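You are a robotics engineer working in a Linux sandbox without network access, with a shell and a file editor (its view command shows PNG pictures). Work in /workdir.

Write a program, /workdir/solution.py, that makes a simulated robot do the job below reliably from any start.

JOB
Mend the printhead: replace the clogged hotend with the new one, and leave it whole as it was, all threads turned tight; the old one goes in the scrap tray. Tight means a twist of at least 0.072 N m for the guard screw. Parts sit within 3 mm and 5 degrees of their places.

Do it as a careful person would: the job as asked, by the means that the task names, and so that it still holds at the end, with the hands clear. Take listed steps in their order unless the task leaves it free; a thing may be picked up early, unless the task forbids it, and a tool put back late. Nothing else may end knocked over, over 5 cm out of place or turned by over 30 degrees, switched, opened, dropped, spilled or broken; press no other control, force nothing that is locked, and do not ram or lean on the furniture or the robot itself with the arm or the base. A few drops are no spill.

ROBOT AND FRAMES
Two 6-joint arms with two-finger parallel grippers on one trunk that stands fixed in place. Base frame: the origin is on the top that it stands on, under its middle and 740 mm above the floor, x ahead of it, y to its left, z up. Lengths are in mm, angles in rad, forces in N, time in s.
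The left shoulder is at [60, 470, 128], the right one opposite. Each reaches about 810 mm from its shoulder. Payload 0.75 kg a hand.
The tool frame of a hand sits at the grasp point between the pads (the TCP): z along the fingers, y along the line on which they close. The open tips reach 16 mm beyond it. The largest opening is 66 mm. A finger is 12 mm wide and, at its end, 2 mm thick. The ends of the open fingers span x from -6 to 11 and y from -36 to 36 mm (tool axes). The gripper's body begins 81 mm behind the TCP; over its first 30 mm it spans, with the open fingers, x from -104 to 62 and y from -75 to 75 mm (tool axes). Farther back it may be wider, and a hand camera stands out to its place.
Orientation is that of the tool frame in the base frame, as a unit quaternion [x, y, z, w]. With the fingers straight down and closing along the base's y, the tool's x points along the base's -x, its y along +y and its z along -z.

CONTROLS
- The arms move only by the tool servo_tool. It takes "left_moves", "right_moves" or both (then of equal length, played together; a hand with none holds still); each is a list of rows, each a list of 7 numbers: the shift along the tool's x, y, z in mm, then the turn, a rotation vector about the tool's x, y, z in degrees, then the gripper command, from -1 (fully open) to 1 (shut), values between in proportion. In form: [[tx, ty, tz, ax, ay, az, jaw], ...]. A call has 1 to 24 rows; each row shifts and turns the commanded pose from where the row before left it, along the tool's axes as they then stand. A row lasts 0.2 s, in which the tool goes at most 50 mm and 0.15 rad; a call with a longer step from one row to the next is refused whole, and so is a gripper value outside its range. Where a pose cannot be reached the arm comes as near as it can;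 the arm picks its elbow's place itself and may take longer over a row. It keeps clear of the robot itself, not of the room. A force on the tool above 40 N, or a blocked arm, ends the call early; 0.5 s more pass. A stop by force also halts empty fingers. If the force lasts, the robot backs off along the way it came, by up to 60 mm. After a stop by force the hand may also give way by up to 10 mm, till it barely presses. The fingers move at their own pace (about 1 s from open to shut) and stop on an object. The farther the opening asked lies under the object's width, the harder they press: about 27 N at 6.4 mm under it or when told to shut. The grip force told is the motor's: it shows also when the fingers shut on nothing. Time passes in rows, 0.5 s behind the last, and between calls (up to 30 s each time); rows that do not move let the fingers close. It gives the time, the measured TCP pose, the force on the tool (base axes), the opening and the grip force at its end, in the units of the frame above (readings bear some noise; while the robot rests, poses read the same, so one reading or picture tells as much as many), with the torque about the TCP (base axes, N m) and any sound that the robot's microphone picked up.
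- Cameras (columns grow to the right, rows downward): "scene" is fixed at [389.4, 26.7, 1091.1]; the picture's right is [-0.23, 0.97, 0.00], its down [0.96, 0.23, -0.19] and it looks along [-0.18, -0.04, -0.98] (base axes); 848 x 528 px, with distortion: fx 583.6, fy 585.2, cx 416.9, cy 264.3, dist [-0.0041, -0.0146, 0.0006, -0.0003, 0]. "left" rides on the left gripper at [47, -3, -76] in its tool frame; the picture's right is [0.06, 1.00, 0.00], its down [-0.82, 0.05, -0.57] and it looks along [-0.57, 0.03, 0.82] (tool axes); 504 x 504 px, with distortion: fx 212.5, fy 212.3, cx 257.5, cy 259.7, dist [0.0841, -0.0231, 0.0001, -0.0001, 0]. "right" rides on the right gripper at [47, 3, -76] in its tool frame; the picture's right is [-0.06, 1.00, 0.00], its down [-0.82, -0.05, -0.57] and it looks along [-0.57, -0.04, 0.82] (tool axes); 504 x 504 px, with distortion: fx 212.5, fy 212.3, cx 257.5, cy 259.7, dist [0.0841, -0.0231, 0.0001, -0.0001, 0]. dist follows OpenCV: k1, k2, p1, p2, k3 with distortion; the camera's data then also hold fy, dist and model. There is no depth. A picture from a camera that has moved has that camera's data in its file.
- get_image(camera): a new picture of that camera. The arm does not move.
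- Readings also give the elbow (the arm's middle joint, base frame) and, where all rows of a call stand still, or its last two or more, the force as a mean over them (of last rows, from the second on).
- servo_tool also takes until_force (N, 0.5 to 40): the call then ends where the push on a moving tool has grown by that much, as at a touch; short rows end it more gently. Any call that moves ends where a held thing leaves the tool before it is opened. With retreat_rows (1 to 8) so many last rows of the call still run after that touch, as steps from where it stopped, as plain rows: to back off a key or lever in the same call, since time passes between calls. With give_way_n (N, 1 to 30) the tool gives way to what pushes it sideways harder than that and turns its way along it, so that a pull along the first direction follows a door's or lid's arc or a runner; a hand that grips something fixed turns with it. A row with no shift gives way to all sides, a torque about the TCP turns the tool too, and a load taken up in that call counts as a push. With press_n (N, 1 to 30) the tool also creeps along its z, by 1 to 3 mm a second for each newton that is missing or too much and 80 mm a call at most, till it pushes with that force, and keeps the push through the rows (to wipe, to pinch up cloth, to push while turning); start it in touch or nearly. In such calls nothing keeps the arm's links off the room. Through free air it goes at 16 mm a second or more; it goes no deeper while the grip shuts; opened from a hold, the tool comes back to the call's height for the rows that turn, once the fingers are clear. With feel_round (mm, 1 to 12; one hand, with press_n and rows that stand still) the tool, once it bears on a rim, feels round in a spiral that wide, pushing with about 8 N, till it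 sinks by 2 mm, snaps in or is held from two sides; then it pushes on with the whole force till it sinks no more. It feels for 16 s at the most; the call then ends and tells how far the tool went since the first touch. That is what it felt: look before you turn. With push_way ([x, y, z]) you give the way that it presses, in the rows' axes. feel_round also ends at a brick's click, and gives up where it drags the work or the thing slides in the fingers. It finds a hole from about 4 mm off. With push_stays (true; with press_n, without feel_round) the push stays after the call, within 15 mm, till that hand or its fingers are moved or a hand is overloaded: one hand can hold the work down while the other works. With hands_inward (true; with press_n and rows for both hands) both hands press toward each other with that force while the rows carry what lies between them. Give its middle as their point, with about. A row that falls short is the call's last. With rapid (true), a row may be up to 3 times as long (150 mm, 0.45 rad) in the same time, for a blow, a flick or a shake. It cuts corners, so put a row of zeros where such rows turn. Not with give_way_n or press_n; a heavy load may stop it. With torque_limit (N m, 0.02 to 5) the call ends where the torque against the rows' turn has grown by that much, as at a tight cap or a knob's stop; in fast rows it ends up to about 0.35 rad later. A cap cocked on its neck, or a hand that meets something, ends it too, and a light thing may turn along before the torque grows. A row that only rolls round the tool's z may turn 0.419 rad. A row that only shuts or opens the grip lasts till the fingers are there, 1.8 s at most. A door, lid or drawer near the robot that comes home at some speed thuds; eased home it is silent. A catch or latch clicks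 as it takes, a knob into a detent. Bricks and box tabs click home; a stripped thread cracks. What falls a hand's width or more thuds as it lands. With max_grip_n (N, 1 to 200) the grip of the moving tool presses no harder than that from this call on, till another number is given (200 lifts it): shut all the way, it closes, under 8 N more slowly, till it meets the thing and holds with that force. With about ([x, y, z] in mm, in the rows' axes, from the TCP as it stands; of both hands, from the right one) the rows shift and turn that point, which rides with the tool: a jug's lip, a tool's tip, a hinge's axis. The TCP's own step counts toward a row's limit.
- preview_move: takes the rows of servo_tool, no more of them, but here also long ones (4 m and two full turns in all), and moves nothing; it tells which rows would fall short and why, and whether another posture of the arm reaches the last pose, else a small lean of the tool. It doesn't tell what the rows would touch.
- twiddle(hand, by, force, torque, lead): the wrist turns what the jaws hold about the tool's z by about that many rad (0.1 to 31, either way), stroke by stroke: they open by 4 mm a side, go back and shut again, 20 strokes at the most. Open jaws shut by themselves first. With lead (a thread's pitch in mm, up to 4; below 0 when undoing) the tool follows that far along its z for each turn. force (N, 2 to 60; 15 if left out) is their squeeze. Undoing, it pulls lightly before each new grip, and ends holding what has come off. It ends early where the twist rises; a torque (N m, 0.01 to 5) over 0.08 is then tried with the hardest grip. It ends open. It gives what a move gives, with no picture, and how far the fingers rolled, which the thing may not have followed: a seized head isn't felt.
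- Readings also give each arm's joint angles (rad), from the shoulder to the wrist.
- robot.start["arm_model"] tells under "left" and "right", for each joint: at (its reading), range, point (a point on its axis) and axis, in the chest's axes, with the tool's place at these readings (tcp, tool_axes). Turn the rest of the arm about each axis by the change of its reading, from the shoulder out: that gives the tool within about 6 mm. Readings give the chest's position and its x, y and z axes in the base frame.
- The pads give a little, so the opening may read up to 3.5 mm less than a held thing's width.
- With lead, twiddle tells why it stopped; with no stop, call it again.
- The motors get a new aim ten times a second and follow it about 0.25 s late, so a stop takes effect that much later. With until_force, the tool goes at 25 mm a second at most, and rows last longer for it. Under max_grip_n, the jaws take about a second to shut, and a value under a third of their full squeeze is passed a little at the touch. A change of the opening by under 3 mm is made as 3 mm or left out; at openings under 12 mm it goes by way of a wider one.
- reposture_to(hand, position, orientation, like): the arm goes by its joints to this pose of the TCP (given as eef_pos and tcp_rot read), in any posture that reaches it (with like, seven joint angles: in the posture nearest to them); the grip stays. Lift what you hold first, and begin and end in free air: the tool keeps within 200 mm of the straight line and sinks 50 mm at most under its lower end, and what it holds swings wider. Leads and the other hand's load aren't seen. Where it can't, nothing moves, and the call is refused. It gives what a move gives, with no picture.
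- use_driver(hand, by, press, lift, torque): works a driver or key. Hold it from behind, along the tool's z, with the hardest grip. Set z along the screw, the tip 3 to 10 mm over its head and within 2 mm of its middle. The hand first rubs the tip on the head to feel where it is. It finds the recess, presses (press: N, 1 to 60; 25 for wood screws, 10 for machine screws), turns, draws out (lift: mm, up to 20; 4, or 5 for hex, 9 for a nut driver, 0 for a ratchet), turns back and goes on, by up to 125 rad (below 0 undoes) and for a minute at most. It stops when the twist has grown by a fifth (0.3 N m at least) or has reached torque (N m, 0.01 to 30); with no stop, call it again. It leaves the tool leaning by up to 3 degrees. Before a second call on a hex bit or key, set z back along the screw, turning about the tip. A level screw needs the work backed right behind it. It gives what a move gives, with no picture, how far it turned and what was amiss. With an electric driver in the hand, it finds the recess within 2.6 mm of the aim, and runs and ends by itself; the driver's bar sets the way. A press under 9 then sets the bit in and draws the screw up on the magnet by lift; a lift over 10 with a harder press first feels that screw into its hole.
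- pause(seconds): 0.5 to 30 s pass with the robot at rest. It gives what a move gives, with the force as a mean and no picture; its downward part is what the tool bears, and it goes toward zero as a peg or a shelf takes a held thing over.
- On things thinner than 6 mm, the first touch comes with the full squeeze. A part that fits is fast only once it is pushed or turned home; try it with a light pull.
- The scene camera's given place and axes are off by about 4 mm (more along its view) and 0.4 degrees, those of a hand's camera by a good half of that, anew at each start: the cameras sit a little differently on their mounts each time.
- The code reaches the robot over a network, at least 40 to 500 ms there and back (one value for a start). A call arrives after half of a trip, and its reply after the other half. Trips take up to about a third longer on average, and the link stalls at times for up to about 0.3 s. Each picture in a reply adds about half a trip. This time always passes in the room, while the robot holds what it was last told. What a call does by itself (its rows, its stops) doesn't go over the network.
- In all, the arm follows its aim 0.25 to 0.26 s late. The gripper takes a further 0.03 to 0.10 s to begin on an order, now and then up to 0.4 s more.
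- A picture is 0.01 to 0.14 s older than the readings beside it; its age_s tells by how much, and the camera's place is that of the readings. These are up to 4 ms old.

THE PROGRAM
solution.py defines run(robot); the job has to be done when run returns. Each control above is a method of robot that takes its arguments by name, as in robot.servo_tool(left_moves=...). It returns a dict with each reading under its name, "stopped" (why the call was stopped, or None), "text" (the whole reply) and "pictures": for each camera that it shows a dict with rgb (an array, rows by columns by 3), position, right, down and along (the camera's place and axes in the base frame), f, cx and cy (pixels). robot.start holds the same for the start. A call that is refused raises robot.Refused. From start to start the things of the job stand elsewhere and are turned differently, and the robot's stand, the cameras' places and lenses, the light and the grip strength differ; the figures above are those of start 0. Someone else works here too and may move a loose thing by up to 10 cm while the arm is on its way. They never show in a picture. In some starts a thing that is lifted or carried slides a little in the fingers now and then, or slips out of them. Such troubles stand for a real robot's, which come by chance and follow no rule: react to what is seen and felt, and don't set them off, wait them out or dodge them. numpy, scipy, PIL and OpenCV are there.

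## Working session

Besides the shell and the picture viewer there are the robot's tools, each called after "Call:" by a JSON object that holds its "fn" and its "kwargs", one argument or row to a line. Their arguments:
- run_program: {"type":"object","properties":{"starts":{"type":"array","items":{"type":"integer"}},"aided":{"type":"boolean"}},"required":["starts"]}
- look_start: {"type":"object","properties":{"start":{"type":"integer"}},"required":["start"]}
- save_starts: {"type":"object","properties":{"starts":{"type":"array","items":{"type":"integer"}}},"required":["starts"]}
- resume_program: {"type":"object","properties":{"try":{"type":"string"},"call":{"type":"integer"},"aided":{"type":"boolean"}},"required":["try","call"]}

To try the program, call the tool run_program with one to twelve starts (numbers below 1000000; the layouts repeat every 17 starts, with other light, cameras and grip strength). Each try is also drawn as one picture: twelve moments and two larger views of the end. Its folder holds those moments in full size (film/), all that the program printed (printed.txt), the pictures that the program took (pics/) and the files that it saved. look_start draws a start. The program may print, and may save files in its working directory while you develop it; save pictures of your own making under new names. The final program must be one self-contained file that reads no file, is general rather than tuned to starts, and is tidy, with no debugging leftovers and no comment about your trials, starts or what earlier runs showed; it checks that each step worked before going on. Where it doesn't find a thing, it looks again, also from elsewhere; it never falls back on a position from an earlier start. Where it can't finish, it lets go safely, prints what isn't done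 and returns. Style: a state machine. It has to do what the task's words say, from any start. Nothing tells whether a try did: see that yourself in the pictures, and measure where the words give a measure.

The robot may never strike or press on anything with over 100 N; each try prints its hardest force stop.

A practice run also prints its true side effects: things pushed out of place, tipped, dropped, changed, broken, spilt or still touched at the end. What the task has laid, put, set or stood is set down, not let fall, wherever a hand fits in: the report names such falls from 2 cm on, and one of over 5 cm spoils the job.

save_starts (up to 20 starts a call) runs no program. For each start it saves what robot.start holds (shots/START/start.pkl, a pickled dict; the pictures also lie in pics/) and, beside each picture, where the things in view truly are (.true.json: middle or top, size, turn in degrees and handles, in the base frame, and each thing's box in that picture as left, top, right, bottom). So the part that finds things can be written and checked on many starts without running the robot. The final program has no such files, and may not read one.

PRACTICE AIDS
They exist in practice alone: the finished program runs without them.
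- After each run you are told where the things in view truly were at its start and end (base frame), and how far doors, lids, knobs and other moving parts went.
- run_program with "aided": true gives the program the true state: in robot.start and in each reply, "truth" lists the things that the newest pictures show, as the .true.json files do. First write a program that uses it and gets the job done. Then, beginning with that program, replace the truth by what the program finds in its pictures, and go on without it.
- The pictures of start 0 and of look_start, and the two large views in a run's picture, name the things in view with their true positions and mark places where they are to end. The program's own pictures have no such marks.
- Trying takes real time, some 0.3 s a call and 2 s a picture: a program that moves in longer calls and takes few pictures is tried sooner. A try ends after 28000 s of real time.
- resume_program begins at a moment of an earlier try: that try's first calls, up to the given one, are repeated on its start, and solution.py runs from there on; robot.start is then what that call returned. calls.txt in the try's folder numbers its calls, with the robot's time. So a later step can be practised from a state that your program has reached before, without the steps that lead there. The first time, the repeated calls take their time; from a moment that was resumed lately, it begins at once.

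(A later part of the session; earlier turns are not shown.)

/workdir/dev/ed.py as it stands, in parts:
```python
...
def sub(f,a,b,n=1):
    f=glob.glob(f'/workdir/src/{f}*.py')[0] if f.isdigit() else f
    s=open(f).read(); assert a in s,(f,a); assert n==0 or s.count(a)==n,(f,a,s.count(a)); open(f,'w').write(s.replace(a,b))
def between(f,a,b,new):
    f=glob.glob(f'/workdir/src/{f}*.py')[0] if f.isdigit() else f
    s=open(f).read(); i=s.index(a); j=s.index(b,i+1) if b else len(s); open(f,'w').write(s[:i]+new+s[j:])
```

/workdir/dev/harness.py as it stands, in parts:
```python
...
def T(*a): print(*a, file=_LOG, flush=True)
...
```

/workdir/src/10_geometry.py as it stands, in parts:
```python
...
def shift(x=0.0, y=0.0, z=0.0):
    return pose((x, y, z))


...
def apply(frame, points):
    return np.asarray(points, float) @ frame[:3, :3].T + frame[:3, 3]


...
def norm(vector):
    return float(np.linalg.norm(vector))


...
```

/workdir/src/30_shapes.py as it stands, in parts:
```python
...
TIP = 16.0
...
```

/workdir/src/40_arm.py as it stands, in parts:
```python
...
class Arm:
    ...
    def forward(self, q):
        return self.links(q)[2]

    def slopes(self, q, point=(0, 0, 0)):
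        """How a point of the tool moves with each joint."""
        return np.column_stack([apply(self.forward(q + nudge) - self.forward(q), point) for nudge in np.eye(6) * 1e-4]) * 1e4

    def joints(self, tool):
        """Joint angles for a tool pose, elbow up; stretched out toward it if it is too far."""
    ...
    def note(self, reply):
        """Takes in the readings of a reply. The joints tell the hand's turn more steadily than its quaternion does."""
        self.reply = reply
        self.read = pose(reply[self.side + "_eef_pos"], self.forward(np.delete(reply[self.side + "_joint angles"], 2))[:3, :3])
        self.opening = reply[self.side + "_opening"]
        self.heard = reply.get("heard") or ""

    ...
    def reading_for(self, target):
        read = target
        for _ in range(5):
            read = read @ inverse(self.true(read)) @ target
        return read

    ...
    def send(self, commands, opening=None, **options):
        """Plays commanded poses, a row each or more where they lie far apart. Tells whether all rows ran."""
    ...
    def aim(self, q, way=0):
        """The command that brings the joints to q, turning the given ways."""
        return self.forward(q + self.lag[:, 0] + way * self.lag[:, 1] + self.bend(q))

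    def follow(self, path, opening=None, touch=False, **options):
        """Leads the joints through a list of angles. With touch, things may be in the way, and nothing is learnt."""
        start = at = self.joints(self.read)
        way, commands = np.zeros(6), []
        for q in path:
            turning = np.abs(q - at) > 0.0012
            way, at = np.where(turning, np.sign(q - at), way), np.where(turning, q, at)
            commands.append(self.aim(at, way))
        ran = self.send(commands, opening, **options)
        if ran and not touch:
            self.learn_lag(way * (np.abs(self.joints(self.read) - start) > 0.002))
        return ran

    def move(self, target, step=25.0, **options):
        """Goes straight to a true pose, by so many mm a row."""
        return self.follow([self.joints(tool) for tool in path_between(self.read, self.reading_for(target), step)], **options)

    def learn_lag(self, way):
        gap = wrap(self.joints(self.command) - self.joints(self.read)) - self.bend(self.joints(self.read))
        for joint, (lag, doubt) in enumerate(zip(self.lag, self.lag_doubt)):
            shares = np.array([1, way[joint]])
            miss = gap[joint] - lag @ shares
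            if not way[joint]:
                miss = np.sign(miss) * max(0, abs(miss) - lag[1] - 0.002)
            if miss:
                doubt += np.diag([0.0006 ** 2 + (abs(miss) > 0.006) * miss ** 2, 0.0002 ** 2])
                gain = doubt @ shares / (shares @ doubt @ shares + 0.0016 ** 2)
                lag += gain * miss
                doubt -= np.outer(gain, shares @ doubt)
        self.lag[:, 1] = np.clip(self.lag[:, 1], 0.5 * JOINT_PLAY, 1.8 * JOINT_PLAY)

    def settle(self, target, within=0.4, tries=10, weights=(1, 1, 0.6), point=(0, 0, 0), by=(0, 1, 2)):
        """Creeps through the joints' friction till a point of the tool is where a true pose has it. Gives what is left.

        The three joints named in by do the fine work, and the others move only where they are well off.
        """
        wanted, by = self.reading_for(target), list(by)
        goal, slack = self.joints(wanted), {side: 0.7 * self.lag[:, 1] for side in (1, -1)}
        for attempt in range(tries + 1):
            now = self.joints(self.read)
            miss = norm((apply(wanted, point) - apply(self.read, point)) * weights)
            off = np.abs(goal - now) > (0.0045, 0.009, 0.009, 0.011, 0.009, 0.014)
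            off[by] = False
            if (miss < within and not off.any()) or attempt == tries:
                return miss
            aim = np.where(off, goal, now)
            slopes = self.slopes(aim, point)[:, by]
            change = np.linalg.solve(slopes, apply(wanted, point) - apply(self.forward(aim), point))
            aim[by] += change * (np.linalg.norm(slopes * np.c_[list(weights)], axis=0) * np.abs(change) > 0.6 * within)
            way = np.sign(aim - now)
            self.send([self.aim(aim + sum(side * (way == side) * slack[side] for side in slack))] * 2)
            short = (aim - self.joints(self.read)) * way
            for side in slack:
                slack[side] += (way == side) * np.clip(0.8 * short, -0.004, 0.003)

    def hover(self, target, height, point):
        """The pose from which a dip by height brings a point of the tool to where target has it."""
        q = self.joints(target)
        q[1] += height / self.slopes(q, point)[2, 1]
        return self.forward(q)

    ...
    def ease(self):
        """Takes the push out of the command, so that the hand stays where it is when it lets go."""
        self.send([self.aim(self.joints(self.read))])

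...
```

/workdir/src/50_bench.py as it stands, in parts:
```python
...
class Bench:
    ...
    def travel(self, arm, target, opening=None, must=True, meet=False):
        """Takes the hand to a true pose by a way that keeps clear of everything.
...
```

```bash
cd /workdir && cat src/20_vision.py
```

```text
# --------------------------------------------------------------------------- pictures and outlines
# A colour is a weighting of log(r, g, b) that is higher on a thing than around it, so that
# neither the light's strength nor its cast matters.

TEAL = (-1.0, 0.5, 0.5)
YELLOW = (0.7, 0.3, -1.0)
GREEN = (-0.6, 1.0, -0.4)
RED = (1.0, -0.7, -0.3)
BLUE = (-0.7, -0.3, 1.0)
ORANGE = (1.0, -0.4, -0.6)
PALE = (-0.7, 0.0, 1.0)
WHITE = (-0.2, 0.3, 0.9)
STEEL = (-0.7, -0.3, 1.0)
DARK = (-0.33, -0.33, -0.33)
BRIGHT = (0.33, 0.33, 0.33)
ANY = (0.0, 0.0, 0.0)


def sample(image, pixels):
    """The image's values at sub-pixel places."""
    shape = pixels.shape[:-1]
    grid = pixels.reshape(shape[0], -1, 2).astype(np.float32)
    values = cv2.remap(image, grid[..., 0], grid[..., 1], cv2.INTER_LINEAR, borderMode=cv2.BORDER_REPLICATE)
    return values.reshape(shape + image.shape[2:])


class Picture:
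    """A picture with its lens, the camera's pose as best known, and the part that fingers hide."""

    def __init__(self, data):
        self.rgb = np.asarray(data["rgb"], np.float32)[..., :3]
        self.log = np.log(cv2.GaussianBlur(self.rgb, (0, 0), 0.8) + 8)
        axes = np.column_stack([data["right"], data["down"], data["along"]])
        self.camera = pose(data["position"], Rotation.from_matrix(axes).as_matrix())
        self.focal = np.array([data["f"], data.get("fy", data["f"])], float)
        self.centre = np.array([data["cx"], data["cy"]], float)
        self.dist = np.array(data.get("dist", np.zeros(5)), float)
        self.clear = np.zeros(self.rgb.shape[:2], np.float32)
        self.clear[3:-3, 3:-3] = 1

    def project(self, points):
        """Pixels of points given in the camera's frame."""
        plane = points[..., :2] / np.maximum(points[..., 2:], 1e-3)
        x, y = plane[..., 0], plane[..., 1]
        r2 = np.minimum(x * x + y * y, 3.2)
        k1, k2, p1, p2, k3 = self.dist
        gain = 1 + r2 * (k1 + r2 * (k2 + r2 * k3))
        bent = [x * gain + 2 * p1 * x * y + p2 * (r2 + 2 * x * x), y * gain + p1 * (r2 + 2 * y * y) + 2 * p2 * x * y]
        return np.clip(np.stack(bent, -1) * self.focal + self.centre, -5000, 5000)

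    def pixels(self, points):
        """Pixels of points given in the base frame."""
        return self.project(apply(inverse(self.camera), points))

    def rays(self, pixels):
        """Unit rays, in the base frame, through pixels."""
        lens = np.array([[self.focal[0], 0, self.centre[0]], [0, self.focal[1], self.centre[1]], [0, 0, 1]])
        plane = cv2.undistortPoints(np.asarray(pixels, float).reshape(-1, 1, 2), lens, self.dist).reshape(-1, 2)
        return unit(np.c_[plane, np.ones(len(plane))]) @ self.camera[:3, :3].T

    def on_level(self, pixels, height):
        """Where the rays through pixels meet a level plane."""
        rays = self.rays(pixels)
        return self.camera[:3, 3] + rays * ((height - self.camera[2, 3]) / np.minimum(rays[:, 2:], -0.02))

    def shows(self, points):
        """Which points of the base frame lie in the picture, clear of the fingers."""
        return sample(self.clear, self.pixels(points)) > 0.99


def grid(*axes):
    return np.stack(np.meshgrid(*axes, indexing="ij"), -1).reshape(-1, len(axes))


def rectangle(x0, x1, y0, y1, step=5.0, margin=3.0):
    """Points round a rectangle, with their outward directions."""
    xs = np.linspace(x0 + margin, x1 - margin, max(2, int((x1 - x0 - 2 * margin) / step) + 1))
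    ys = np.linspace(y0 + margin, y1 - margin, max(2, int((y1 - y0 - 2 * margin) / step) + 1))
    return np.array([(x1, y, 1, 0) for y in ys] + [(x0, y, -1, 0) for y in ys]
                    + [(x, y1, 0, 1) for x in xs] + [(x, y0, 0, -1) for x in xs], float)


def circle(x, y, radius, count=12):
    angles = (np.arange(count) + 0.5) * 2 * np.pi / count
    out = np.c_[np.cos(angles), np.sin(angles)]
    return np.c_[out * radius + (x, y), out]


def hole(ring):
    return ring * (1, 1, -1, -1)


def edges(points, outward, along, colour):
    """Rows of edge samples: point, direction off the thing, direction along the edge, colour."""
    return np.hstack([np.broadcast_to(part, np.shape(points)) for part in (points, outward, along, colour)])


def outline(ring, low, high, eye, colour):
    """The outline of an upright prism as seen from eye; a foot or top given as None is left out."""
    facing = ((eye[:2] - ring[:, :2]) * ring[:, 2:]).sum(1) > 0
    height = np.where(facing, np.nan if low is None else low, np.nan if high is None else high)
    ring, height = ring[~np.isnan(height)], height[~np.isnan(height)]
    outward = np.c_[ring[:, 2:], np.zeros(len(ring))]
    return edges(np.c_[ring[:, :2], height], outward, np.cross(outward, Z), colour)


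def silhouette(box, radius, eye, colour, step=4.0):
    """The outline, as seen from eye, of a box (x0, x1, y0, y1, z0, z1) whose edges are rounded."""
    core = np.reshape(box, (3, 2)) + (radius, -radius)
    rows = [np.zeros((0, 12))]
    for run, first, second in ((0, 1, 2), (1, 2, 0), (2, 0, 1)):
        low, high = core[run]
        count = int((high - low) / step)
        for a, b in ((0, 0), (0, 1), (1, 0), (1, 1)):
            out_a, out_b = np.eye(3)[first] * (2 * a - 1), np.eye(3)[second] * (2 * b - 1)
            points = np.zeros((count, 3))
            points[:, run] = low + (np.arange(count) + 0.5) * (high - low) / max(count, 1)
            points[:, first], points[:, second] = core[first, a], core[second, b]
            normal = unit(np.cross(np.eye(3)[run], points - eye))
            normal *= np.where(normal @ (out_a + out_b) < 0, -1, 1)[:, None]
            on_rim = (normal @ out_a > -0.03) & (normal @ out_b > -0.03)
            rows.append(edges(points + radius * normal, normal, np.eye(3)[run], colour)[on_rim])
    return np.vstack(rows)


def cylinder(start, end, radius, eye, colour, step=3.0):
    """The two long sides of a rod's outline, as seen from eye."""
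    way = np.subtract(end, start)
    points = np.linspace(start, end, max(2, int(norm(way) / step) + 1))
    side = unit(np.cross(way, points - eye))
    return np.vstack([edges(points + sign * radius * side, sign * side, unit(way), colour) for sign in (1, -1)])


class Shape:
    """A thing's look and bulk.

    edges(eye) gives its edge samples and boxes (x0, x1, y0, y1, z0, z1) its bulk. A search starts where
    its mark, a point, has the tint, and goes in steps of grain.
    """

    def __init__(self, edges_from, boxes=(), mark=(0, 0, 0), tint=BRIGHT, grain=4.0):
        self.edges = edges_from
        self.boxes = np.array(boxes, float).reshape(-1, 3, 2)
        self.mark, self.tint, self.grain = np.array(mark, float), tint, grain
        self.points = np.vstack([np.zeros((0, 3))] + [grid(*(np.linspace(a, b, int((b - a) / 19) + 2) for a, b in box))
                                                      for box in self.boxes])

    def hides(self, points, eye):
        if not len(self.boxes):
            return np.zeros(len(points), bool)
        way = unit(eye - points)
        way[np.abs(way) < 1e-6] = 1e-6
        cuts = (self.boxes[:, None] - points[None, :, :, None]) / way[None, :, :, None]
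        enter, leave = cuts.min(3).max(2), cuts.max(3).min(2)
        return ((enter < leave) & (leave > 5.5) & (enter < np.linalg.norm(eye - points, axis=1))).any(0)

    def own_edges(self, eye):
        rows = np.vstack([np.zeros((0, 12))] + self.edges(eye))
        return rows[~self.hides(rows[:, :3], eye)]

    def distance(self, points):
        """How far points lie from the bulk; below 0 inside it."""
        beyond = np.maximum(self.boxes[:, None, :, 0] - points, points - self.boxes[:, None, :, 1])
        return (np.linalg.norm(np.maximum(beyond, 0), axis=2) + np.minimum(beyond.max(2), 0)).min(0)


def visible_edges(picture, placed, blockers=()):
    """For (shape, pose in the camera's frame) pairs: the edge samples of each that the picture can show."""
    everything = [*placed, *blockers]
    eyes = [inverse(frame)[:3, 3] for _, frame in everything]
    found = []
    for index, (shape, frame) in enumerate(placed):
        rows = shape.own_edges(eyes[index])
        if len(rows):
            points = apply(frame, rows[:, :3])
            shown = (sample(picture.clear, picture.project(points)) > 0.99) & (points[:, 2] > 10)
            for other, (other_shape, other_frame) in enumerate(everything):
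                if other != index:
                    shown &= ~other_shape.hides(apply(inverse(other_frame), points), eyes[other])
            rows = rows[shown]
        found.append(rows)
    return found


def find_steps(picture, frame, rows, reach):
    """Looks across each edge sample for its step of colour: gives places, normals and the steps' heights."""
    spot = picture.project(apply(frame, rows[:, :3]))
    along = unit(picture.project(apply(frame, rows[:, :3] + 0.1 * rows[:, 6:9])) - spot)
    outward = picture.project(apply(frame, rows[:, :3] + 0.1 * rows[:, 3:6])) - spot
    normal = along[:, ::-1] * (-1, 1)
    normal *= np.where((normal * outward).sum(1, keepdims=True) < 0, -1, 1)
    offsets = np.arange(-reach - 2, reach + 2.01, 0.5)
    across = spot[:, None] + normal[:, None] * offsets[:, None]
    profile = sum(sample(picture.rgb, across + along[:, None] * k) for k in (-1, 0, 1)) / 3
    change = np.log((profile[:, 1:-7] + 8) / (profile[:, 7:-1] + 8))
    steps = np.where(rows[:, 9:].any(1, keepdims=True), (change * rows[:, None, 9:]).sum(2), np.abs(change).mean(2))
    every = np.arange(len(rows))
    best = (np.minimum(steps, 0.35) + 0.2 * steps - 0.06 * (offsets[4:-4] / reach) ** 2).argmax(1)
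    height = steps[every, best]
    best += 4
    blend = (profile * unit(profile[every, best - 3] - profile[every, best + 3])[:, None]).sum(2)
    slope = blend[:, :-2] - blend[:, 2:]
    near = np.clip(best[:, None] - 1 + np.arange(-2, 3), 1, slope.shape[1] - 2)
    peak = near[every, slope[every[:, None], near].argmax(1)]
    before, at, after = (slope[every, peak + k] for k in (-1, 0, 1))
    offset = offsets[peak + 1] + 0.5 * np.clip(0.5 * (before - after) / np.minimum(before - 2 * at + after, -1e-3), -1, 1)
    return spot + normal * offset[:, None], normal, height


class Fit:
    """Fits the unknowns of a scene to a picture's edges.

    scene(x) lists (shape, pose in the camera's frame); x is expected within sigma of zero.
    Afterwards shown and hits count, for each shape, the edge samples that are in view and that match;
    firm counts the faint ones among these for less.
    """

    def __init__(self, picture, scene, sigma, reaches=(5, 3, 2, 1.5), start=None, blockers=()):
        self.sigma, self.blockers = np.asarray(sigma, float), blockers
        self.x = np.zeros(len(sigma)) if start is None else np.array(start, float)
        for reach in reaches:
            self.refine(picture, scene, reach)
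        self.share = self.hits / np.maximum(self.shown, 1)
        self.spread = np.sqrt(np.diag(self.covariance))

    def refine(self, picture, scene, reach):
        placed = scene(self.x)
        groups = visible_edges(picture, placed, self.blockers)
        self.shown = np.array([len(rows) for rows in groups])
        self.hits = self.firm = np.zeros(len(groups))
        self.covariance = np.diag(self.sigma ** 2)
        matches, heights = [], []
        for index, rows in enumerate(groups):
            if len(rows):
                spot, normal, height = find_steps(picture, placed[index][1], rows, reach)
                found = height > 0.12
                if found.any():
                    matches.append((index, rows[found, :3], spot[found], normal[found]))
                    heights.append(height[found])
        if not matches:
            return

        def misses(x):
            frames = scene(x)
            return np.concatenate([((picture.project(apply(frames[index][1], points)) - spot) * normal).sum(1)
                                   for index, points, spot, normal in matches])

        miss = misses(self.x)
        nudges = np.diag(self.sigma * 1e-3)
        slopes = np.column_stack([misses(self.x + nudge) - miss for nudge in nudges]) * 1e3
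        change, left = np.zeros(len(self.x)), miss
        for scale in np.geomspace(reach, max(0.35, reach / 6), 8):
            weight = 1 / (1 + (left / scale) ** 2) ** 2 / 0.6 ** 2
            information = slopes.T @ (slopes * weight[:, None]) + np.eye(len(self.x))
            change = -np.linalg.solve(information, slopes.T @ (weight * miss) + self.x / self.sigma)
            left = miss + slopes @ change
        self.x = self.x + change * self.sigma
        self.covariance = np.linalg.inv(information) * np.outer(self.sigma, self.sigma)
        owner = np.concatenate([np.full(len(points), index) for index, points, _, _ in matches])
        close = np.abs(left) < 0.8
        self.hits = np.bincount(owner[close], minlength=len(groups))
        self.firm = np.bincount(owner[close], np.minimum(np.concatenate(heights)[close] / 0.45, 1), len(groups))


def contrast(picture, shape, frames, width):
    """How well the shape's colours stand out at each of some like poses (given in the camera's frame)."""
    frames = np.asarray(frames)
    rows = shape.own_edges(inverse(frames[0])[:3, 3])
    rows = rows[::1 + len(rows) // 120]
    turns, places = frames[:, :3, :3].transpose(0, 2, 1), frames[:, None, :3, 3]
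    inner = picture.project((rows[:, :3] - width * rows[:, 3:6]) @ turns + places)
    outer = picture.project((rows[:, :3] + width * rows[:, 3:6]) @ turns + places)
    step = ((sample(picture.log, inner) - sample(picture.log, outer)) * rows[:, 9:]).sum(2)
    return (np.clip(step, -0.15, 0.4) * sample(picture.clear, inner) * sample(picture.clear, outer)).mean(1)


def scatter(picture, shape, frame_at, width):
    """Of the poses frame_at(x), x being six unknowns of about 1, the one where the shape stands out best."""
    dice, best = np.random.default_rng(0), np.zeros(6)
    for spread in (1.3, 0.5, 0.17):
        tries = best + spread * np.vstack([np.zeros(6), dice.normal(size=(1200, 6))])
        scores = contrast(picture, shape, [frame_at(x) for x in tries], np.clip(width * spread, 1.3, 1.3 * shape.grain))
        best = tries[(scores - 0.0015 * (tries ** 2).sum(1)).argmax()]
    return best


def search(picture, shape, height=0.0, middle=(150, 0), span=(400, 480)):
    """Looks for a thing that stands level within span of middle. Gives (how sure, pose) pairs, the surest first."""
    xs, ys = (np.arange(-half, half, shape.grain) + at for at, half in zip(middle, span))
    cells = grid(xs, ys, [shape.mark[2] + height]).reshape(len(xs), len(ys), 3)
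    to_camera = inverse(picture.camera)
    pixels = picture.pixels(cells)
    shown = (sample(picture.clear, pixels) > 0.99) & (apply(to_camera, cells)[..., 2] > 30)
    if not shown.any():
        return []
    tint = sample(picture.log, pixels) @ shape.tint
    tint = np.where(shown, tint - np.median(tint[shown]), 0)
    marked = cv2.dilate(np.uint8(tint > min(0.45 * tint.max(), 0.5)), np.ones((3, 3), np.uint8))
    count, patches = cv2.connectedComponents(marked)
    radius = np.abs(shape.boxes[:, :2] - shape.mark[:2, None]).max()
    guesses = []
    for patch in np.argsort(-np.bincount(patches.ravel(), np.maximum(tint, 0).ravel() ** 2)[1:])[:14] + 1:
        places = cells[patches == patch] * (1, 1, 0)
        places = places[np.argsort(-tint[patches == patch])[:700]]
        width = max(0.8 * shape.grain, 1.5 * norm(places.mean(0) - picture.camera[:3, 3]) / picture.focal[0])
        for yaw in np.linspace(0, 2 * np.pi, 4 * int(1.2 * radius / shape.grain + 1), endpoint=False):
            frames = np.tile(flat(0, 0, yaw, height) @ shift(*-shape.mark[:2]), (len(places), 1, 1))
            frames[:, :3, 3] += places
            scores = contrast(picture, shape, to_camera @ frames, width)
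            guesses.append((scores.max(), frames[scores.argmax()]))
    found = []
    for _, frame in sorted(guesses, key=lambda guess: -guess[0])[:8]:
        def at(x):
            return frame @ shift(*shape.mark) @ from_twist(x) @ shift(*-shape.mark)

        reach = max(3.0, 1.3 * shape.grain * picture.focal[0] / norm(frame[:3, 3] - picture.camera[:3, 3]))
        fit = Fit(picture, lambda x: [(shape, to_camera @ at(x))], [shape.grain, shape.grain, 1.5, 0.02, 0.02, shape.grain / radius],
                  np.geomspace(reach, 1.5, 4))
        whole = len(shape.own_edges(apply(inverse(frame), picture.camera[:3, 3])))
        found.append((fit.firm[0] / max(fit.shown[0], 0.6 * whole, 1), at(fit.x)))
    return sorted(found, key=lambda pair: -pair[0])
```

```bash
cd /workdir && cat dev/mk.sh dev/tr.sh dev/ed.py dev/lg.py; cat dev/dbg*.py | head -220; cat dev/e30.py
```

```text
#!/bin/bash
# usage: mk.sh 'python expression for run(robot)' [extra files]
cd /workdir; e="$1"; shift; cat src/*.py dev/harness.py "$@" > solution.py; printf "\n\ndef run(robot):\n    $e\n" >> solution.py; python3 -m py_compile solution.py; python3 -m pyflakes solution.py 2>/dev/null | head
#!/bin/bash
# compact trace: tr.sh NNN [from-pattern]
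sed -E 's/ (carri|hoten|clamp|duct|fan|guard|screw|print):[0-9.]+/&/g; s/array//g; s/ +/ /g; s/\[ /[/g; s/ \]/]/g; s/:0\.([0-9][0-9])/\1/g; s/:1\.00/99/g' /workdir/runs/$1*/trace.txt | sed -n "/${2:-.}/,\$p"
import glob
def sub(f,a,b,n=1):
    f=glob.glob(f'/workdir/src/{f}*.py')[0] if f.isdigit() else f
    s=open(f).read(); assert a in s,(f,a); assert n==0 or s.count(a)==n,(f,a,s.count(a)); open(f,'w').write(s.replace(a,b))
def between(f,a,b,new):
    f=glob.glob(f'/workdir/src/{f}*.py')[0] if f.isdigit() else f
    s=open(f).read(); i=s.index(a); j=s.index(b,i+1) if b else len(s); open(f,'w').write(s[:i]+new+s[j:])
import pickle,sys,glob
sys.path.insert(0,'/workdir/dev')
from sn import *
def load(run): return pickle.load(open(glob.glob(f'/workdir/runs/{run}*/log.pkl')[0],'rb'))
def rd(r,s): return pose(r[s+'_eef_pos'],Rotation.from_quat(r[s+'_tcp_rot']).as_matrix())
def show(run,a,b,side,point=(0,0,0),names=()):
    for n,k,kw,r in load(run):
        if a<=n<=b and k!='get_image' and side+'_eef_pos' in r:
            mv=kw.get(side+'_moves'); q=np.delete(r[side+'_joint angles'],2)
            t=[(x.get('pivot') or x.get('centre')) for x in r.get('truth',[]) if any(m in x['name'] for m in names)]
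            print(n,f"{r['clock']:.1f}",len(mv) if mv else '-',apply(rd(r,side),point).round(1),(q*1000).round().astype(int),np.round(r[side+'_contact_force']),r[side+'_opening'],r.get('heard') or '',*t)
def O(run,n):
    f=glob.glob(f'/workdir/runs/{run}*/o_{n}.pkl')[0]; p=snapload(f); p.d=pickle.load(open(f,'rb')); return p
SH={'printhead':NEST,'carriage':CARRIAGE,'fan guard':GUARD,'fan duct':DUCT,'neck clamp':CLAMP,'clogged hotend':OLD_HOTEND,'new hotend':NEW_HOTEND,'small fan':FAN,'left guard screw':SCREW,'right guard screw':SCREW,'electric driver':DRIVER,'tool block':BLOCK,'scrap tray':TRAY,'leaflet':LEAFLET}
def ov(run,n,box=None,s=2,gamma=.7):
    p=O(run,n); return over(p,[(SH[k],p.d['placed'][k]) for k in p.d['drawn']],box,s,gamma)
def CK(run,n): return pickle.load(open(glob.glob(f'/workdir/runs/{run}*/ck_{n}.pkl')[0],'rb'))
class _R:
    start=pickle.load(open('/workdir/shots/2/start.pkl','rb'))
def cmds(run,ckn,a,b,side,point=(0,0,0),ckrun=None):
    d=CK(ckrun or run,ckn); arm=Arm(_R,side); arm.__dict__.update(d['arms'][side=='right']); c=arm.command; ql=arm.joints(arm.read)
    for n,k,kw,r in load(run):
        if n<=ckn: continue
        mv=kw.get(side+'_moves')
        if mv:
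            for m in mv: c=c@pose(m[:3],np.array(m[3:6])*DEG)
            R=rd(r,side)
            if a<=n<=b:
                q=np.delete(r[side+'_joint angles'],2); qc=arm.joints(c)
                print(n,len(mv),'tip',apply(R,point).round(1),'q',(q*1000).round().astype(int),'c-q',((qc-q)*1000).round().astype(int),'dq',((q-ql)*1000).round().astype(int),np.round(r[side+'_contact_force']))
            ql=np.delete(r[side+'_joint angles'],2)
            if r.get('stopped'): c=R


# ---- development helpers
import pickle as _pk, os as _os
np.set_printoptions(suppress=True, linewidth=200, precision=2)
_K = np.array([1, 1, 1, 1 / DEG, 1 / DEG, 1 / DEG])
class Tap:
    """Logs every call to log.pkl (pictures only by number)."""
    def __init__(s, r): s._r = r; s.start = r.start; s.Refused = r.Refused; s.log = []; s.n = 0
    def __getattr__(s, k):
        f = getattr(s._r, k)
        def g(**kw):
            r = f(**kw); s.n += 1
            s.log.append((s.n, k, kw, {a: b for a, b in r.items() if a != 'pictures'})); return r
        return g
    def save(s): _pk.dump(s.log, open('log.pkl', 'wb'))
def say(a, tag, H=np.eye(4)):
    T = inverse(H) @ a.true(); r = a.reply
    print(f'[{a.robot.n}] {tag}: t={r["clock"]:.0f} tip', apply(T, [0, 0, TIP]), 'z', T[:2, 2] / DEG, 'yaw %.1f' % (yaw_of(T) / DEG), 'F', a.force.round(1), 'Tz', r[a.side + '_ft_torque'][2], 'op', a.opening, r[a.side + '_gripper_force'], r['stopped'] or '', r.get('sound', ''))
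def overlay(pic, placed, name, z=2):
    im = cv2.resize(pic.rgb.astype('uint8'), None, fx=z, fy=z, interpolation=cv2.INTER_CUBIC)
    for rows, (sh, T) in zip(visible_edges(pic, placed), placed):
        for p in pic.project(apply(T, rows[:, :3])): cv2.circle(im, tuple(int(v) for v in np.round((p * z + (z - 1) / 2) * 16)), 14, (255, 0, 255), -1, cv2.LINE_AA, 4)
    cv2.imwrite(name, im[..., ::-1])
def ck(a, name):
    print('CK', name, a.robot.n)
    _pk.dump((a.robot.n, {k: v for k, v in a.__dict__.items() if k not in ('robot', 'reply')}), open(f'ck_{name}.pkl', 'wb'))
def restore(robot, run, name):
    import glob
    a = Arm.__new__(Arm); robot.n, d = _pk.load(open(glob.glob(f'/workdir/runs/{run}*/ck_{name}.pkl')[0], 'rb')); a.__dict__.update(d); a.robot = robot
    a.note(robot.start if a.side + '_eef_pos' in robot.start else robot.pause(seconds=0.5)); return a
def exp(j):
    a, b, part = j.near, j.bench, j.duct
    def get(n): return [t for t in j.robot.truth if n in t['name']][0]
    def st(): d, c = get('duct'), get('carr'); return f"h{a.pose[2,3]-G[2,3]:.1f} xy{(a.pose[:2,3]-G[:2,3]).round(1)} d{d['centre'][2]-29:.0f} c{c['centre'][2]-30:.0f}"
    grasp = part.grasps[0]
    b.travel(a, shift(0, 0, 45) @ part.pose @ grasp, 66); b.observe(a); a.move(shift(0, 0, 17) @ part.pose @ grasp, 14); b.observe(a, part)
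    T0 = part.pose @ grasp; rng = np.random.default_rng(0); tip = (0, 0, TIP)
    for k in range(21):
        Tk = T0 @ about(tip, from_twist(rng.normal(size=6) * [1, .4, .2, .004, .004, .004]))
        a.move(shift(0, 0, 10) @ Tk, 6); a.move(Tk, 5, touch=True); n = j.robot.n
        m = a.settle(Tk, 0.5, 6, (1, 1, 1), tip); n = j.robot.n - n
        a.ease(); a.grip(0); G = a.pose
        mode = k % 3
        if mode == 0: a.move(shift(0, 0, 8) @ G, 2.5, touch=True)
        else:
            for _ in range(7):
                q = a.joints(a.read); S = a.slopes(q, tip)
                if mode == 1: d = np.eye(6)[1] * 2 / S[2, 1]
                else: d = np.zeros(6); d[[1, 3, 4]] = np.linalg.solve(S[:, [1, 3, 4]], 2 * Z)
                a.send([a.aim(q + d, -np.eye(6)[1] * (1 + .25 * _ * (a.pose[2, 3] - G[2, 3] < _)))])
                if a.pose[2, 3] - G[2, 3] > 7: break
        T(k, 'mode', mode, f'settle {n} {m:.2f}', st())
        a.move(shift(0, 0, 2) @ G, 3, touch=True); a.ease(); a.grip(66)
    a.move(shift(0, 0, 40) @ T0, 10)
```

```bash
cd /workdir && cat dev/harness.py; cat dev/e31.py; dev/tr.sh 047 | cut -c1-150 | tail -30; ls runs | tail -20
```

```text
# ---- development harness
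import pickle as _pk, glob as _glob, time as _time, traceback as _tb
np.set_printoptions(suppress=True, linewidth=220, precision=2)
_K = np.array([1, 1, 1, 1 / DEG, 1 / DEG, 1 / DEG])
_LOG = open('trace.txt', 'w')
def T(*a): print(*a, file=_LOG, flush=True)
class Tap:
    def __init__(s, r): s._r = r; s.start = r.start; s.Refused = r.Refused; s.log = []; s.n = 0; s.truth = {}; s.clock = 0
    def __getattr__(s, k):
        f = getattr(s._r, k)
        def g(**kw):
            r = f(**kw); s.n += 1; s.clock = r.get('clock', s.clock)
            if 'truth' in r: s.truth = r['truth']
            if r.get('heard') or r.get('stopped'): T(f'[{s.n}] !!', r.get('heard'), r.get('stopped'))
            s.log.append((s.n, k, kw, {a: b for a, b in r.items() if a not in ('pictures', 'text')})); return r
        return g
_TRUE = {'fan guard': ('fan guard', (-26, 0, 53.5)), 'fan duct': ('fan duct', (-26, 0, 29)), 'neck clamp': ('neck clamp', (-7, 0, 34.5)), 'new hotend': ('new hotend', (-32, 0, 23)),
         'clogged hotend': ('clogged hotend', (-32, 0, 23)), 'carriage': ('printhead carriage', (0, 0, 30)), 'electric driver': ('electric cross screwdriver shaft', (0, 0, 0)),
         'tool block': ('tool block', (0, 42.5, 35)), 'scrap tray': ('scrap tray', (0, 0, 13)), 'small fan': ('small fan', (-29, 0, 49))}
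def tru(job, th):
    n, p = _TRUE.get(th.name, (None, None))
    for t in job.robot.truth or []:
        if t['name'] == n and ('pivot' if 'shaft' in n else 'centre') in t:
            c = np.array(t['pivot' if 'shaft' in n else 'centre'], float)
            return f' est{apply(th.pose, p).round(1)} true{c} y{(yaw_of(th.pose)/DEG-90+180)%360-180:.1f}/{t.get("yaw")} t{tilt_of(th.pose)/DEG:.1f}/{t.get("tilt", t.get("axis"))}'
    return ''
def scr(job): return [(t['centre'], t['yaw'], t['tilt']) for t in job.robot.truth or [] if t['name'] == 'guard screw']
def dump(job):
    ref = lambda o: None if o is None else ('arm', o.side) if isinstance(o, Arm) else ('thing', o.name)
    return dict(n=job.robot.n, near=job.near.side, arms=[{k: v for k, v in a.__dict__.items() if k not in ('robot', 'reply', 'other')} for a in job.arms],
                things={t.name: dict(on=ref(t.on), place=t.place, doubt=t.doubt, state=getattr(t, 'state', None)) for t in job.bench.all},
                job={k: v for k, v in job.__dict__.items() if k in ('bar', 'bar_as_found', 'driver_home')}, room=job.room and job.room.map, scene=job.bench.scene_change)
def undump(job, d, reply):
    job.robot.n = d['n']; arms = {a.side: a for a in job.arms}; th = {t.name: t for t in job.bench.all}
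    for a, v in zip(job.arms, d['arms']):
        a.__dict__.update(v); a.robot = job.robot
        if reply: a.note(reply)
    job.near = arms[d['near']]; job.far = [a for a in job.arms if a is not job.near][0]
    for n, v in d['things'].items():
        t = th[n]; t.place, t.doubt = v['place'], v['doubt']; t.on = v['on'] and (arms if v['on'][0] == 'arm' else th)[v['on'][1]]
        if v['state']: t.state = v['state']
    job.__dict__.update(d['job']); job.room = Room.__new__(Room); job.room.map = d['room']; job.bench.scene_change = d['scene']
def ck(job, name):
    T(f'=== {name} call {job.robot.n} t={job.robot.clock:.0f}'); _pk.dump(dump(job), open(f'ck_{job.robot.n}.pkl', 'wb'))
def instrument(job, stop=None):
    b = job.bench; obs = b.observe
    def observe(arm, *subjects, picture=None, **kw):
        picture = picture or arm.picture(); before = arm.pose; d0 = dump(job); n0 = len(arm.sightings); s0 = arm.slack
        sh = obs(arm, *subjects, picture=picture, **kw); n = job.robot.n
        _pk.dump(dict(rgb=picture.rgb.astype('uint8'), clear=picture.clear > 0, focal=picture.focal, centre=picture.centre, dist=picture.dist, cam=arm.pose @ arm.mount, cam0=picture.camera,
                      tool=arm.pose, read=arm.read, truth=job.robot.truth, side=arm.side, before=d0, subjects=[s.name for s in subjects], kw=kw,
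                      placed={t.name: t.pose for t in b.things}, drawn=[t.name for t in sh]), open(f'o_{n}.pkl', 'wb'))
        T(f'[{n}] obs {arm.side[0]}', (twist_of(inverse(before) @ arm.pose) * _K).round(1) if arm.slack is not s0 else '-', ' '.join(f'{t.name.split()[-1][:5]}:{v:.2f}' for t, v in sh.items()), *[tru(job, s) for s in subjects], *[('H', apply(inverse(job.carriage.pose), s.pose[:3, 3] if s is job.driver else s.middle).round(1)) for s in subjects if norm(s.middle - job.nest.middle) < 250], *([scr(job)] if any(isinstance(s, Screw) for s in subjects) else []))
        return sh
    b.observe = observe; sp = b.spot
    def spot(thing, *a, **kw):
        r = sp(thing, *a, **kw); T(f'[{job.robot.n}] spot', thing.name, r and (thing.pose[:2, 3].round(), round(yaw_of(thing.pose) / DEG)), tru(job, thing) if r else ''); return r
    b.spot = spot
    for name in [k for k in vars(Job) if not k.startswith('_') and callable(vars(Job)[k]) and k not in ('run', 'over', 'raised', 'grasp_for', 'check_hold', 'read_bar')]:
        def wrapd(f=getattr(job, name), name=name):
            def g(*a, **kw):
                if f.__func__.__code__.co_argcount == 1 and name not in ('map_room', 'look_round'): ck(job, name)
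                else: T(f'[{job.robot.n}] t={job.robot.clock:.0f} >', name, *[getattr(x, 'name', getattr(x, 'side', '')) for x in a])
                if name == stop: raise SystemExit
                r = f(*a, **kw)
                if name in ('set_bit', 'run_driver', 'screw_height', 'draw_off'): T('   ->', name, r)
                return r
            return g
        setattr(job, name, wrapd())
def begin(robot, resume=None, stop=None):
    robot = Tap(robot)
    if resume:
        run_, call = resume; d = _pk.load(open(_glob.glob(f'/workdir/runs/{run_}*/ck_{call}.pkl')[0], 'rb'))
        reply = robot.start if 'left_eef_pos' in robot.start else robot._r.pause(seconds=0.5)
        robot.start = _pk.load(open('/workdir/shots/2/start.pkl', 'rb')); job = Job(robot); undump(job, d, reply)
        if reply is not robot._r.start: robot.n += 1
    else: job = Job(robot)
    instrument(job, stop); return job
def harness(robot, body, resume=None, stop=None):
    job = begin(robot, resume, stop)
    try: body(job)
    except SystemExit: print('stopped')
    except BaseException: _tb.print_exc(limit=-3); T(_tb.format_exc())
    finally: ck(job, 'end'); _pk.dump(job.robot.log, open('log.pkl', 'wb')); print('t', job.robot.clock, 'calls', job.robot.n)
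def exp(j):
    a, b, part = j.near, j.bench, j.duct
    b.travel(a, shift(0, 0, 35) @ part.pose @ part.grasps[0], 66)
    a.ease(); c = a.joints(a.command)
    def go(tag, d, rows=1):
        a.send([a.forward(c + np.array(d) / 1000)] * rows)
        T(tag, d, ((a.joints(a.read) - c) * 1000).round(1), ((np.delete(a.reply['left_joint angles'], 2) - c) * 1000).round())
    for k in range(4): go('same', [0] * 6)
    for k in range(6): go('j2', [0, 7 * (-1) ** k, 0, 0, 0, 0])
    for k in range(4): go('j3', [0, 0, 4 * (-1) ** k, 0, 0, 0])
    for v in [2, 4, 6, 8, 10, 12, 12, 10, 8, 6, 4, 2, 0, -2, -2, 0]: go('q5', [0, 0, 0, 0, v, 0])
    for v in [2, 4, 6, 8, 10, 12, 14, 14, 12, 10, 8, 6, 4, 2, 0, -2, -4, -4, 0]: go('q4', [0, 0, 0, v, 0, 0])
    for v in [3, 6, 9, 12, 15, 18, 21, 21, 15, 9, 6, 3, 0, -3, -6, -9, -12, -12, 0]: go('j3', [0, 0, v, 0, 0, 0])
[185] obs l [1.2 -0.1 0.2 0. -0.2 0.1] print83 carri86 hoten74 clamp03 duct74 fan99
[187] obs l [0.1 -0.1 -0. 0. -0. -0.] print95 carri86 hoten62 clamp06 duct80 fan99 est[161.2 71.4 29.4] true[162. 69. 29.] y-89.3/-90.0 t0.2/0 ('H', (
0 mode 0 settle 6 1.06 h4.6 xy[-0.5 0.2] d5 c0
1 mode 1 settle 4 0.38 h0.7 xy[0. 0.2] d1 c0
2 mode 2 settle 6 1.21 h6.4 xy[-0.2 0.4] d6 c0
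3 mode 0 settle 6 0.75 h1.8 xy[-0.5 1.5] d2 c1
4 mode 1 settle 6 2.36 h7.2 xy[-0.2 -0.] d7 c0
5 mode 2 settle 4 0.35 h7.2 xy[-0.7 1.6] d7 c0
6 mode 0 settle 6 1.39 h7.4 xy[-0.4 0.8] d7 c0
7 mode 1 settle 5 0.40 h1.8 xy[-0.3 0.3] d2 c1
8 mode 2 settle 6 1.48 h10.6 xy[-3.2 0.2] d10 c0
9 mode 0 settle 4 0.42 h2.7 xy[-0.2 0.8] d3 c2
10 mode 1 settle 6 2.29 h1.6 xy[0.2 0.2] d2 c1
11 mode 2 settle 4 0.42 h3.4 xy[-0.3 0.6] d3 c3
12 mode 0 settle 5 0.33 h2.8 xy[0. 0.3] d3 c2
13 mode 1 settle 5 0.35 h7.3 xy[-0.3 0.5] d7 c0
14 mode 2 settle 6 0.40 h2.6 xy[-0.5 1.5] d3 c2
15 mode 0 settle 4 0.36 h2.3 xy[0. 0.5] d2 c1
16 mode 1 settle 5 0.23 h4.8 xy[-0.4 0.9] d5 c4
17 mode 2 settle 6 0.63 h2.9 xy[0.2 1.] d3 c2
18 mode 0 settle 6 1.02 h2.1 xy[-0.2 0.1] d2 c1
19 mode 1 settle 5 0.32 h3.8 xy[-0.1 0.5] d4 c3
20 mode 2 settle 1 0.44 h7.5 xy[-0.3 -1.1] d7 c0
=== end call 541 t=571
029_start2
030_start2
031_start2
032_start2
033_start2
034_start2
035_start2
036_start2
037_start2
038_start2
039_start2
040_start2
041_start2
042_start2
043_start2
044_start2
045_start2
046_start2
047_start2
048_start2
```

```bash
cd /workdir && cat > dev/e32.py <<'E'
def exp(j):
    a, b, part = j.near, j.bench, j.duct
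    b.travel(a, shift(0, 0, 35) @ part.pose @ part.grasps[0], 66)
    a.ease(); c = a.joints(a.command); tip = (0, 0, TIP); S = a.slopes(c, tip); T(S.round())
    way = np.array([1, 1, -1, 1, 1, 1.]); rng = np.random.default_rng(1)
    prof = dict(A=[-24, -24, -12, 0], B=[-24, -24, 0], C=[-24, -24, -16, -12, -8, -4, 0], D=[18, -14, 10, -7, 4, 0], E=[-24, -24, -12, 0, 0, 0], F=[-16, 0])
    for name, p in prof.items():
        res = []
        for k in range(9):
            g = c + rng.normal(size=6) * 0.002
            a.send([a.forward(g + way * s / 1000 * np.array([.8, 1.4, 1.1, .8, .8, 1])) for s in p])
            res.append(a.joints(a.read) - g)
        res = np.array(res[1:]); T(name, 'mean', (res.mean(0) * 1000).round(1), 'sd', (res.std(0, ddof=1) * 1000).round(1), 'tip sd', (res @ S.T).std(0, ddof=1).round(2))
        r0 = a.read.copy(); a.note(j.robot.pause(seconds=2)); T('  creep', ((a.joints(a.read) - a.joints(r0)) * 1000).round(1))
E
dev/mk.sh "harness(robot, exp, resume=('046',183))" dev/e32.py
```

```text
(no output)
```

Call:
{"fn": "resume_program", "kwargs": {
  "try": "046_start2",
  "call": 183,
  "aided": true
}}

```text
start 2: the program ran to its end; ended at 324 s after 62 calls; force stops 0; side effects: none; picture: runs/049_start2/film.png
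truly, at the start (base frame, mm): new hotend middle [41.0, -123.0, 11.0], turned -133.0 degrees; neck clamp middle [181.0, 70.0, 35.0], turned -90.0 degrees; fan duct middle [162.0, 70.0, 29.0], turned -90.0 degrees; small fan middle [159.0, 70.0, 49.0], turned -90.0 degrees; fan guard middle [162.0, 70.0, 53.0], turned -90.0 degrees; guard screw middle [181.0, 40.0, 54.0], turned -90.0 degrees; clogged hotend middle [156.0, 70.0, 23.0], turned -90.0 degrees; scrap tray top [68.0, -275.0, 4.0], turned -90.0 degrees; electric cross screwdriver middle [247.0, -191.0, 159.0], turned -111.0 degrees; cross screwdriver middle [276.0, -113.0, 101.0], turned -111.0 degrees; way bar (green end pushed in: it drives in; red: o middle [252.0, -193.0, 108.0], slid to -5.0 (shut -5.0, open 5.0); leaflet middle [482.0, 96.0, 133.0], turned -84.0 degrees; tool block middle [261.0, -151.0, 35.0], turned -111.0 degrees; printhead carriage middle [188.0, 70.0, 30.0], turned -90.0 degrees; scrap tray middle [68.0, -275.0, 13.0], turned -90.0 degrees
truly, at the end (base frame, mm): new hotend middle [41.0, -123.0, 11.0], turned -133.0 degrees; neck clamp middle [181.0, 70.0, 35.0], turned -90.0 degrees; fan duct middle [162.0, 69.0, 29.0], turned -90.0 degrees; small fan middle [159.0, 69.0, 49.0], turned -90.0 degrees; fan guard middle [123.0, 209.0, 3.0], turned -90.0 degrees; guard screw middle [141.0, 239.0, 7.0], turned -20.0 degrees; guard screw middle [141.0, 179.0, 7.0], turned 3.0 degrees; clogged hotend middle [156.0, 70.0, 23.0], turned -90.0 degrees; scrap tray top [68.0, -275.0, 4.0], turned -90.0 degrees; printhead carriage middle [188.0, 70.0, 30.0], turned -90.0 degrees; electric cross screwdriver middle [247.0, -194.0, 159.0], turned -110.0 degrees; cross screwdriver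 middle [276.0, -113.0, 101.0], turned -111.0 degrees; screw block middle [48.0, 240.0, 7.0], turned -90.0 degrees; tool block middle [261.0, -151.0, 35.0], turned -111.0 degrees; way bar (green end pushed in: it drives in; red: o middle [251.0, -195.0, 108.0], slid to -5.0 (shut -5.0, open 5.0); leaflet middle [482.0, 96.0, 133.0], turned -84.0 degrees
truly, parts that move: way bar (green end pushed in: it drives in; red: o slides from -5 (shut) to 5 (open) mm: -5 at the start, -5 to -5 on the way, -5 at the end
t 324.2 calls 245
```

```bash
cd /workdir && dev/tr.sh 049
```

```text
[[-409. -13. -79. -193. -56. 0.]
 [-94. 50. 316. -52. 208. 0.]
 [0. -419. -283. 8. -4. 0.]]
A mean [-2.9 -7.9 13.8 -15.1 -6.8 -1.] sd [1.5 1.4 2.1 2.7 2.4 3.] tip sd [0.34 0.16 0.28]
 creep [0.7 -0.4 -0.1 0. -1.5 -1.4]
B mean [-2.4 -9. 15.3 -16.7 -7.7 -0.2] sd [2.2 1. 2. 3.3 1.5 2.4] tip sd [0.42 0.36 0.27]
 creep [1.2 6.3 -8.7 -0. 8.4 -0.7]
C mean [-4.7 -8.8 18.6 -16.5 -11.6 -3.2] sd [1.8 1.5 1. 1.2 0.8 1.6] tip sd [0.64 0.38 0.5]
 creep [0.5 -0.1 -0.8 0. -1. -1.5]
D mean [-0.2 9.2 5.4 -12.7 -6.6 3.8] sd [1.1 1.4 2.4 1.8 2.1 2.5] tip sd [0.32 0.92 0.71]
 creep [0. 1. -2.9 -0. 5.9 0.1]
E mean [-5.5 -6. 15.2 -14.7 -8.9 -4.] sd [1.6 1.7 2.2 2.6 2.7 4.9] tip sd [0.55 0.2 0.29]
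 creep [0.5 1. -1.8 -0. 0.8 0.5]
F mean [-4.6 -4.6 14. -15.6 -11.2 -1.6] sd [1.3 1.2 1.4 1.7 2.6 1.1] tip sd [0.78 0.66 0.63]
 creep [0.8 2.5 -2.7 2. 4.2 0.8]
=== end call 245 t=324
```

```bash
cd /workdir && python3 - <<'E'
import sys; sys.path.insert(0,'dev')
from ed import *
between('40','    def follow(self','    def move(self','''    def follow(self, path, opening=None, touch=False, **options):
        """Leads the joints through a list of angles. With touch, things may be in the way, and nothing is learnt."""
        at = self.joints(self.read)
        leg, commands = np.zeros(6), []
        for q in path:
            step = np.where(np.abs(q - at) > 0.0012, q - at, 0)
            leg, at = np.where(leg * step < 0, step, leg + step), at + step
            commands.append(self.aim(at, np.sign(leg)))
        ran = self.send(commands, opening, **options)
        if ran and not touch:
            self.learn_lag(np.sign(leg) * (np.abs(leg) > 0.004))
        return ran

''')
sub('40','(abs(miss) > 0.006)','(abs(miss) > 0.009)')
between('40','    def settle(self','    def hover(self','''    def approach(self, target, height=10, **options):
        """Comes down on a true pose with a run-up in every joint, so that their friction acts the same each time."""
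        wanted = self.reading_for(target)
        goal, above = self.joints(wanted), self.joints(shift(0, 0, height) @ wanted)
        way = np.where(np.abs(above - goal) > 0.002, np.sign(above - goal), (1, 1, 1, -1, 1, 1))
        back = goal + way * np.maximum(np.abs(above - goal), 0.012)
        return self.follow([back, back, (goal + above) / 2, goal], **options)

    def settle(self, target, within=0.5, tries=6, point=(0, 0, 0)):
        """Comes down on a true pose again and again, till a point of the tool ends where it should."""
        self.lag_doubt[:, 0, 0] += 0.003 ** 2
        for _ in range(tries):
            self.approach(target)
            if norm((apply(target, point) - apply(self.pose, point)) * (1, 1, 0.6)) < within:
                break

''')
E
cat > dev/e33.py <<'E'
def exp(j):
    a, b, part = j.near, j.bench, j.duct
    tip = (0, 0, TIP); rng = np.random.default_rng(1)
    def appr(target, height, form):
        wanted = a.reading_for(target)
        goal, above = a.joints(wanted), a.joints(shift(0, 0, height) @ wanted)
        way = np.where(np.abs(above - goal) > 0.002, np.sign(above - goal), (1, 1, 1, -1, 1, 1))
        back = goal + way * np.maximum(np.abs(above - goal), 0.012); P = dict(b=back, m=(goal + above) / 2, g=goal, n=(goal + back) / 2, q=goal + (above - goal) / 4)
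        a.follow([P[c] for c in form])
    for base in (shift(0, 0, 35) @ part.pose @ part.grasps[0], shift(150, -40, 100) @ part.pose @ part.grasps[0]):
      for height, form in ((10, 'bbmg'), (10, 'bbng'), (10, 'bbmgg'), (16, 'bbmg'), (16, 'bbmqg')):
        b.travel(a, shift(*rng.normal(size=2) * 15, 40) @ base, 66); a.move(shift(0, 0, 8) @ base, 14)
        a.lag_doubt[:, 0, 0] += 0.003 ** 2; res = []
        for k in range(9):
            g = shift(*rng.normal(size=3) * .5) @ base
            appr(g, height, form); res.append(apply(a.pose, tip) - apply(g, tip))
        res = np.array(res); p0 = apply(a.pose, tip); a.note(j.robot.pause(seconds=1))
        T(height, form, np.linalg.norm(res[:, :2], axis=1).round(1), 'rms', np.sqrt((res[2:] ** 2).mean(0)).round(2), 'creep', (apply(a.pose, tip) - p0).round(1))
E
dev/mk.sh "harness(robot, exp, resume=('046',183))" dev/e33.py
```

```text
(no output)
```

Call:
{"fn": "resume_program", "kwargs": {
  "try": "046_start2",
  "call": 183
}}

```text
start 2: the program ran to its end; ended at 363 s after 96 calls; force stops 0; side effects: none; picture: runs/050_start2/film.png
truly, at the start (base frame, mm): new hotend middle [41.0, -123.0, 11.0], turned -133.0 degrees; neck clamp middle [181.0, 70.0, 35.0], turned -90.0 degrees; fan duct middle [162.0, 70.0, 29.0], turned -90.0 degrees; small fan middle [159.0, 70.0, 49.0], turned -90.0 degrees; fan guard middle [162.0, 70.0, 53.0], turned -90.0 degrees; guard screw middle [181.0, 40.0, 54.0], turned -90.0 degrees; clogged hotend middle [156.0, 70.0, 23.0], turned -90.0 degrees; scrap tray top [68.0, -275.0, 4.0], turned -90.0 degrees; electric cross screwdriver middle [247.0, -191.0, 159.0], turned -111.0 degrees; cross screwdriver middle [276.0, -113.0, 101.0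], turned -111.0 degrees; way bar (green end pushed in: it drives in; red: o middle [252.0, -193.0, 108.0], slid to -5.0 (shut -5.0, open 5.0); leaflet middle [482.0, 96.0, 133.0], turned -84.0 degrees; tool block middle [261.0, -151.0, 35.0], turned -111.0 degrees; printhead carriage middle [188.0, 70.0, 30.0], turned -90.0 degrees; scrap tray middle [68.0, -275.0, 13.0], turned -90.0 degrees
truly, at the end (base frame, mm): new hotend middle [41.0, -123.0, 11.0], turned -133.0 degrees; neck clamp middle [181.0, 70.0, 35.0], turned -90.0 degrees; fan duct middle [162.0, 69.0, 29.0], turned -90.0 degrees; small fan middle [159.0, 69.0, 49.0], turned -90.0 degrees; fan guard middle [123.0, 209.0, 3.0], turned -90.0 degrees; guard screw middle [141.0, 239.0, 7.0], turned -20.0 degrees; guard screw middle [141.0, 179.0, 7.0], turned 3.0 degrees; clogged hotend middle [156.0, 70.0, 23.0], turned -90.0 degrees; scrap tray top [68.0, -275.0, 4.0], turned -90.0 degrees; cross screwdriver middle [276.0, -113.0, 101.0], turned -111.0 degrees; printhead carriage middle [188.0, 70.0, 30.0], turned -90.0 degrees; leaflet middle [482.0, 96.0, 133.0], turned -84.0 degrees; electric cross screwdriver middle [247.0, -194.0, 159.0], turned -110.0 degrees; tool block middle [261.0, -151.0, 35.0], turned -111.0 degrees; way bar (green end pushed in: it drives in; red: o middle [251.0, -195.0, 108.0], slid to -5.0 (shut -5.0, open 5.0); scrap tray middle [68.0, -275.0, 13.0], turned -90.0 degrees
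truly, parts that move: way bar (green end pushed in: it drives in; red: o slides from -5 (shut) to 5 (open) mm: -5 at the start, -5 to -5 on the way, -5 at the end
Traceback (most recent call last):
  File "solution.py", line 1864, in harness
    try: body(job)
         ~~~~^^^^^
  File "solution.py", line 1879, in exp
    b.travel(a, shift(*rng.normal(size=2) * 15, 40) @ base, 66); a.move(shift(0, 0, 8) @ base, 14)
    ~~~~~~~~^^^^^^^^^^^^^^^^^^^^^^^^^^^^^^^^^^^^^^^^^^^^^^^^^^^
  File "solution.py", line 1125, in travel
    raise Trouble(f"the {arm.side} hand has no clear way")
<run_path>.Trouble: the left hand has no clear way
t 363.0 calls 279
```

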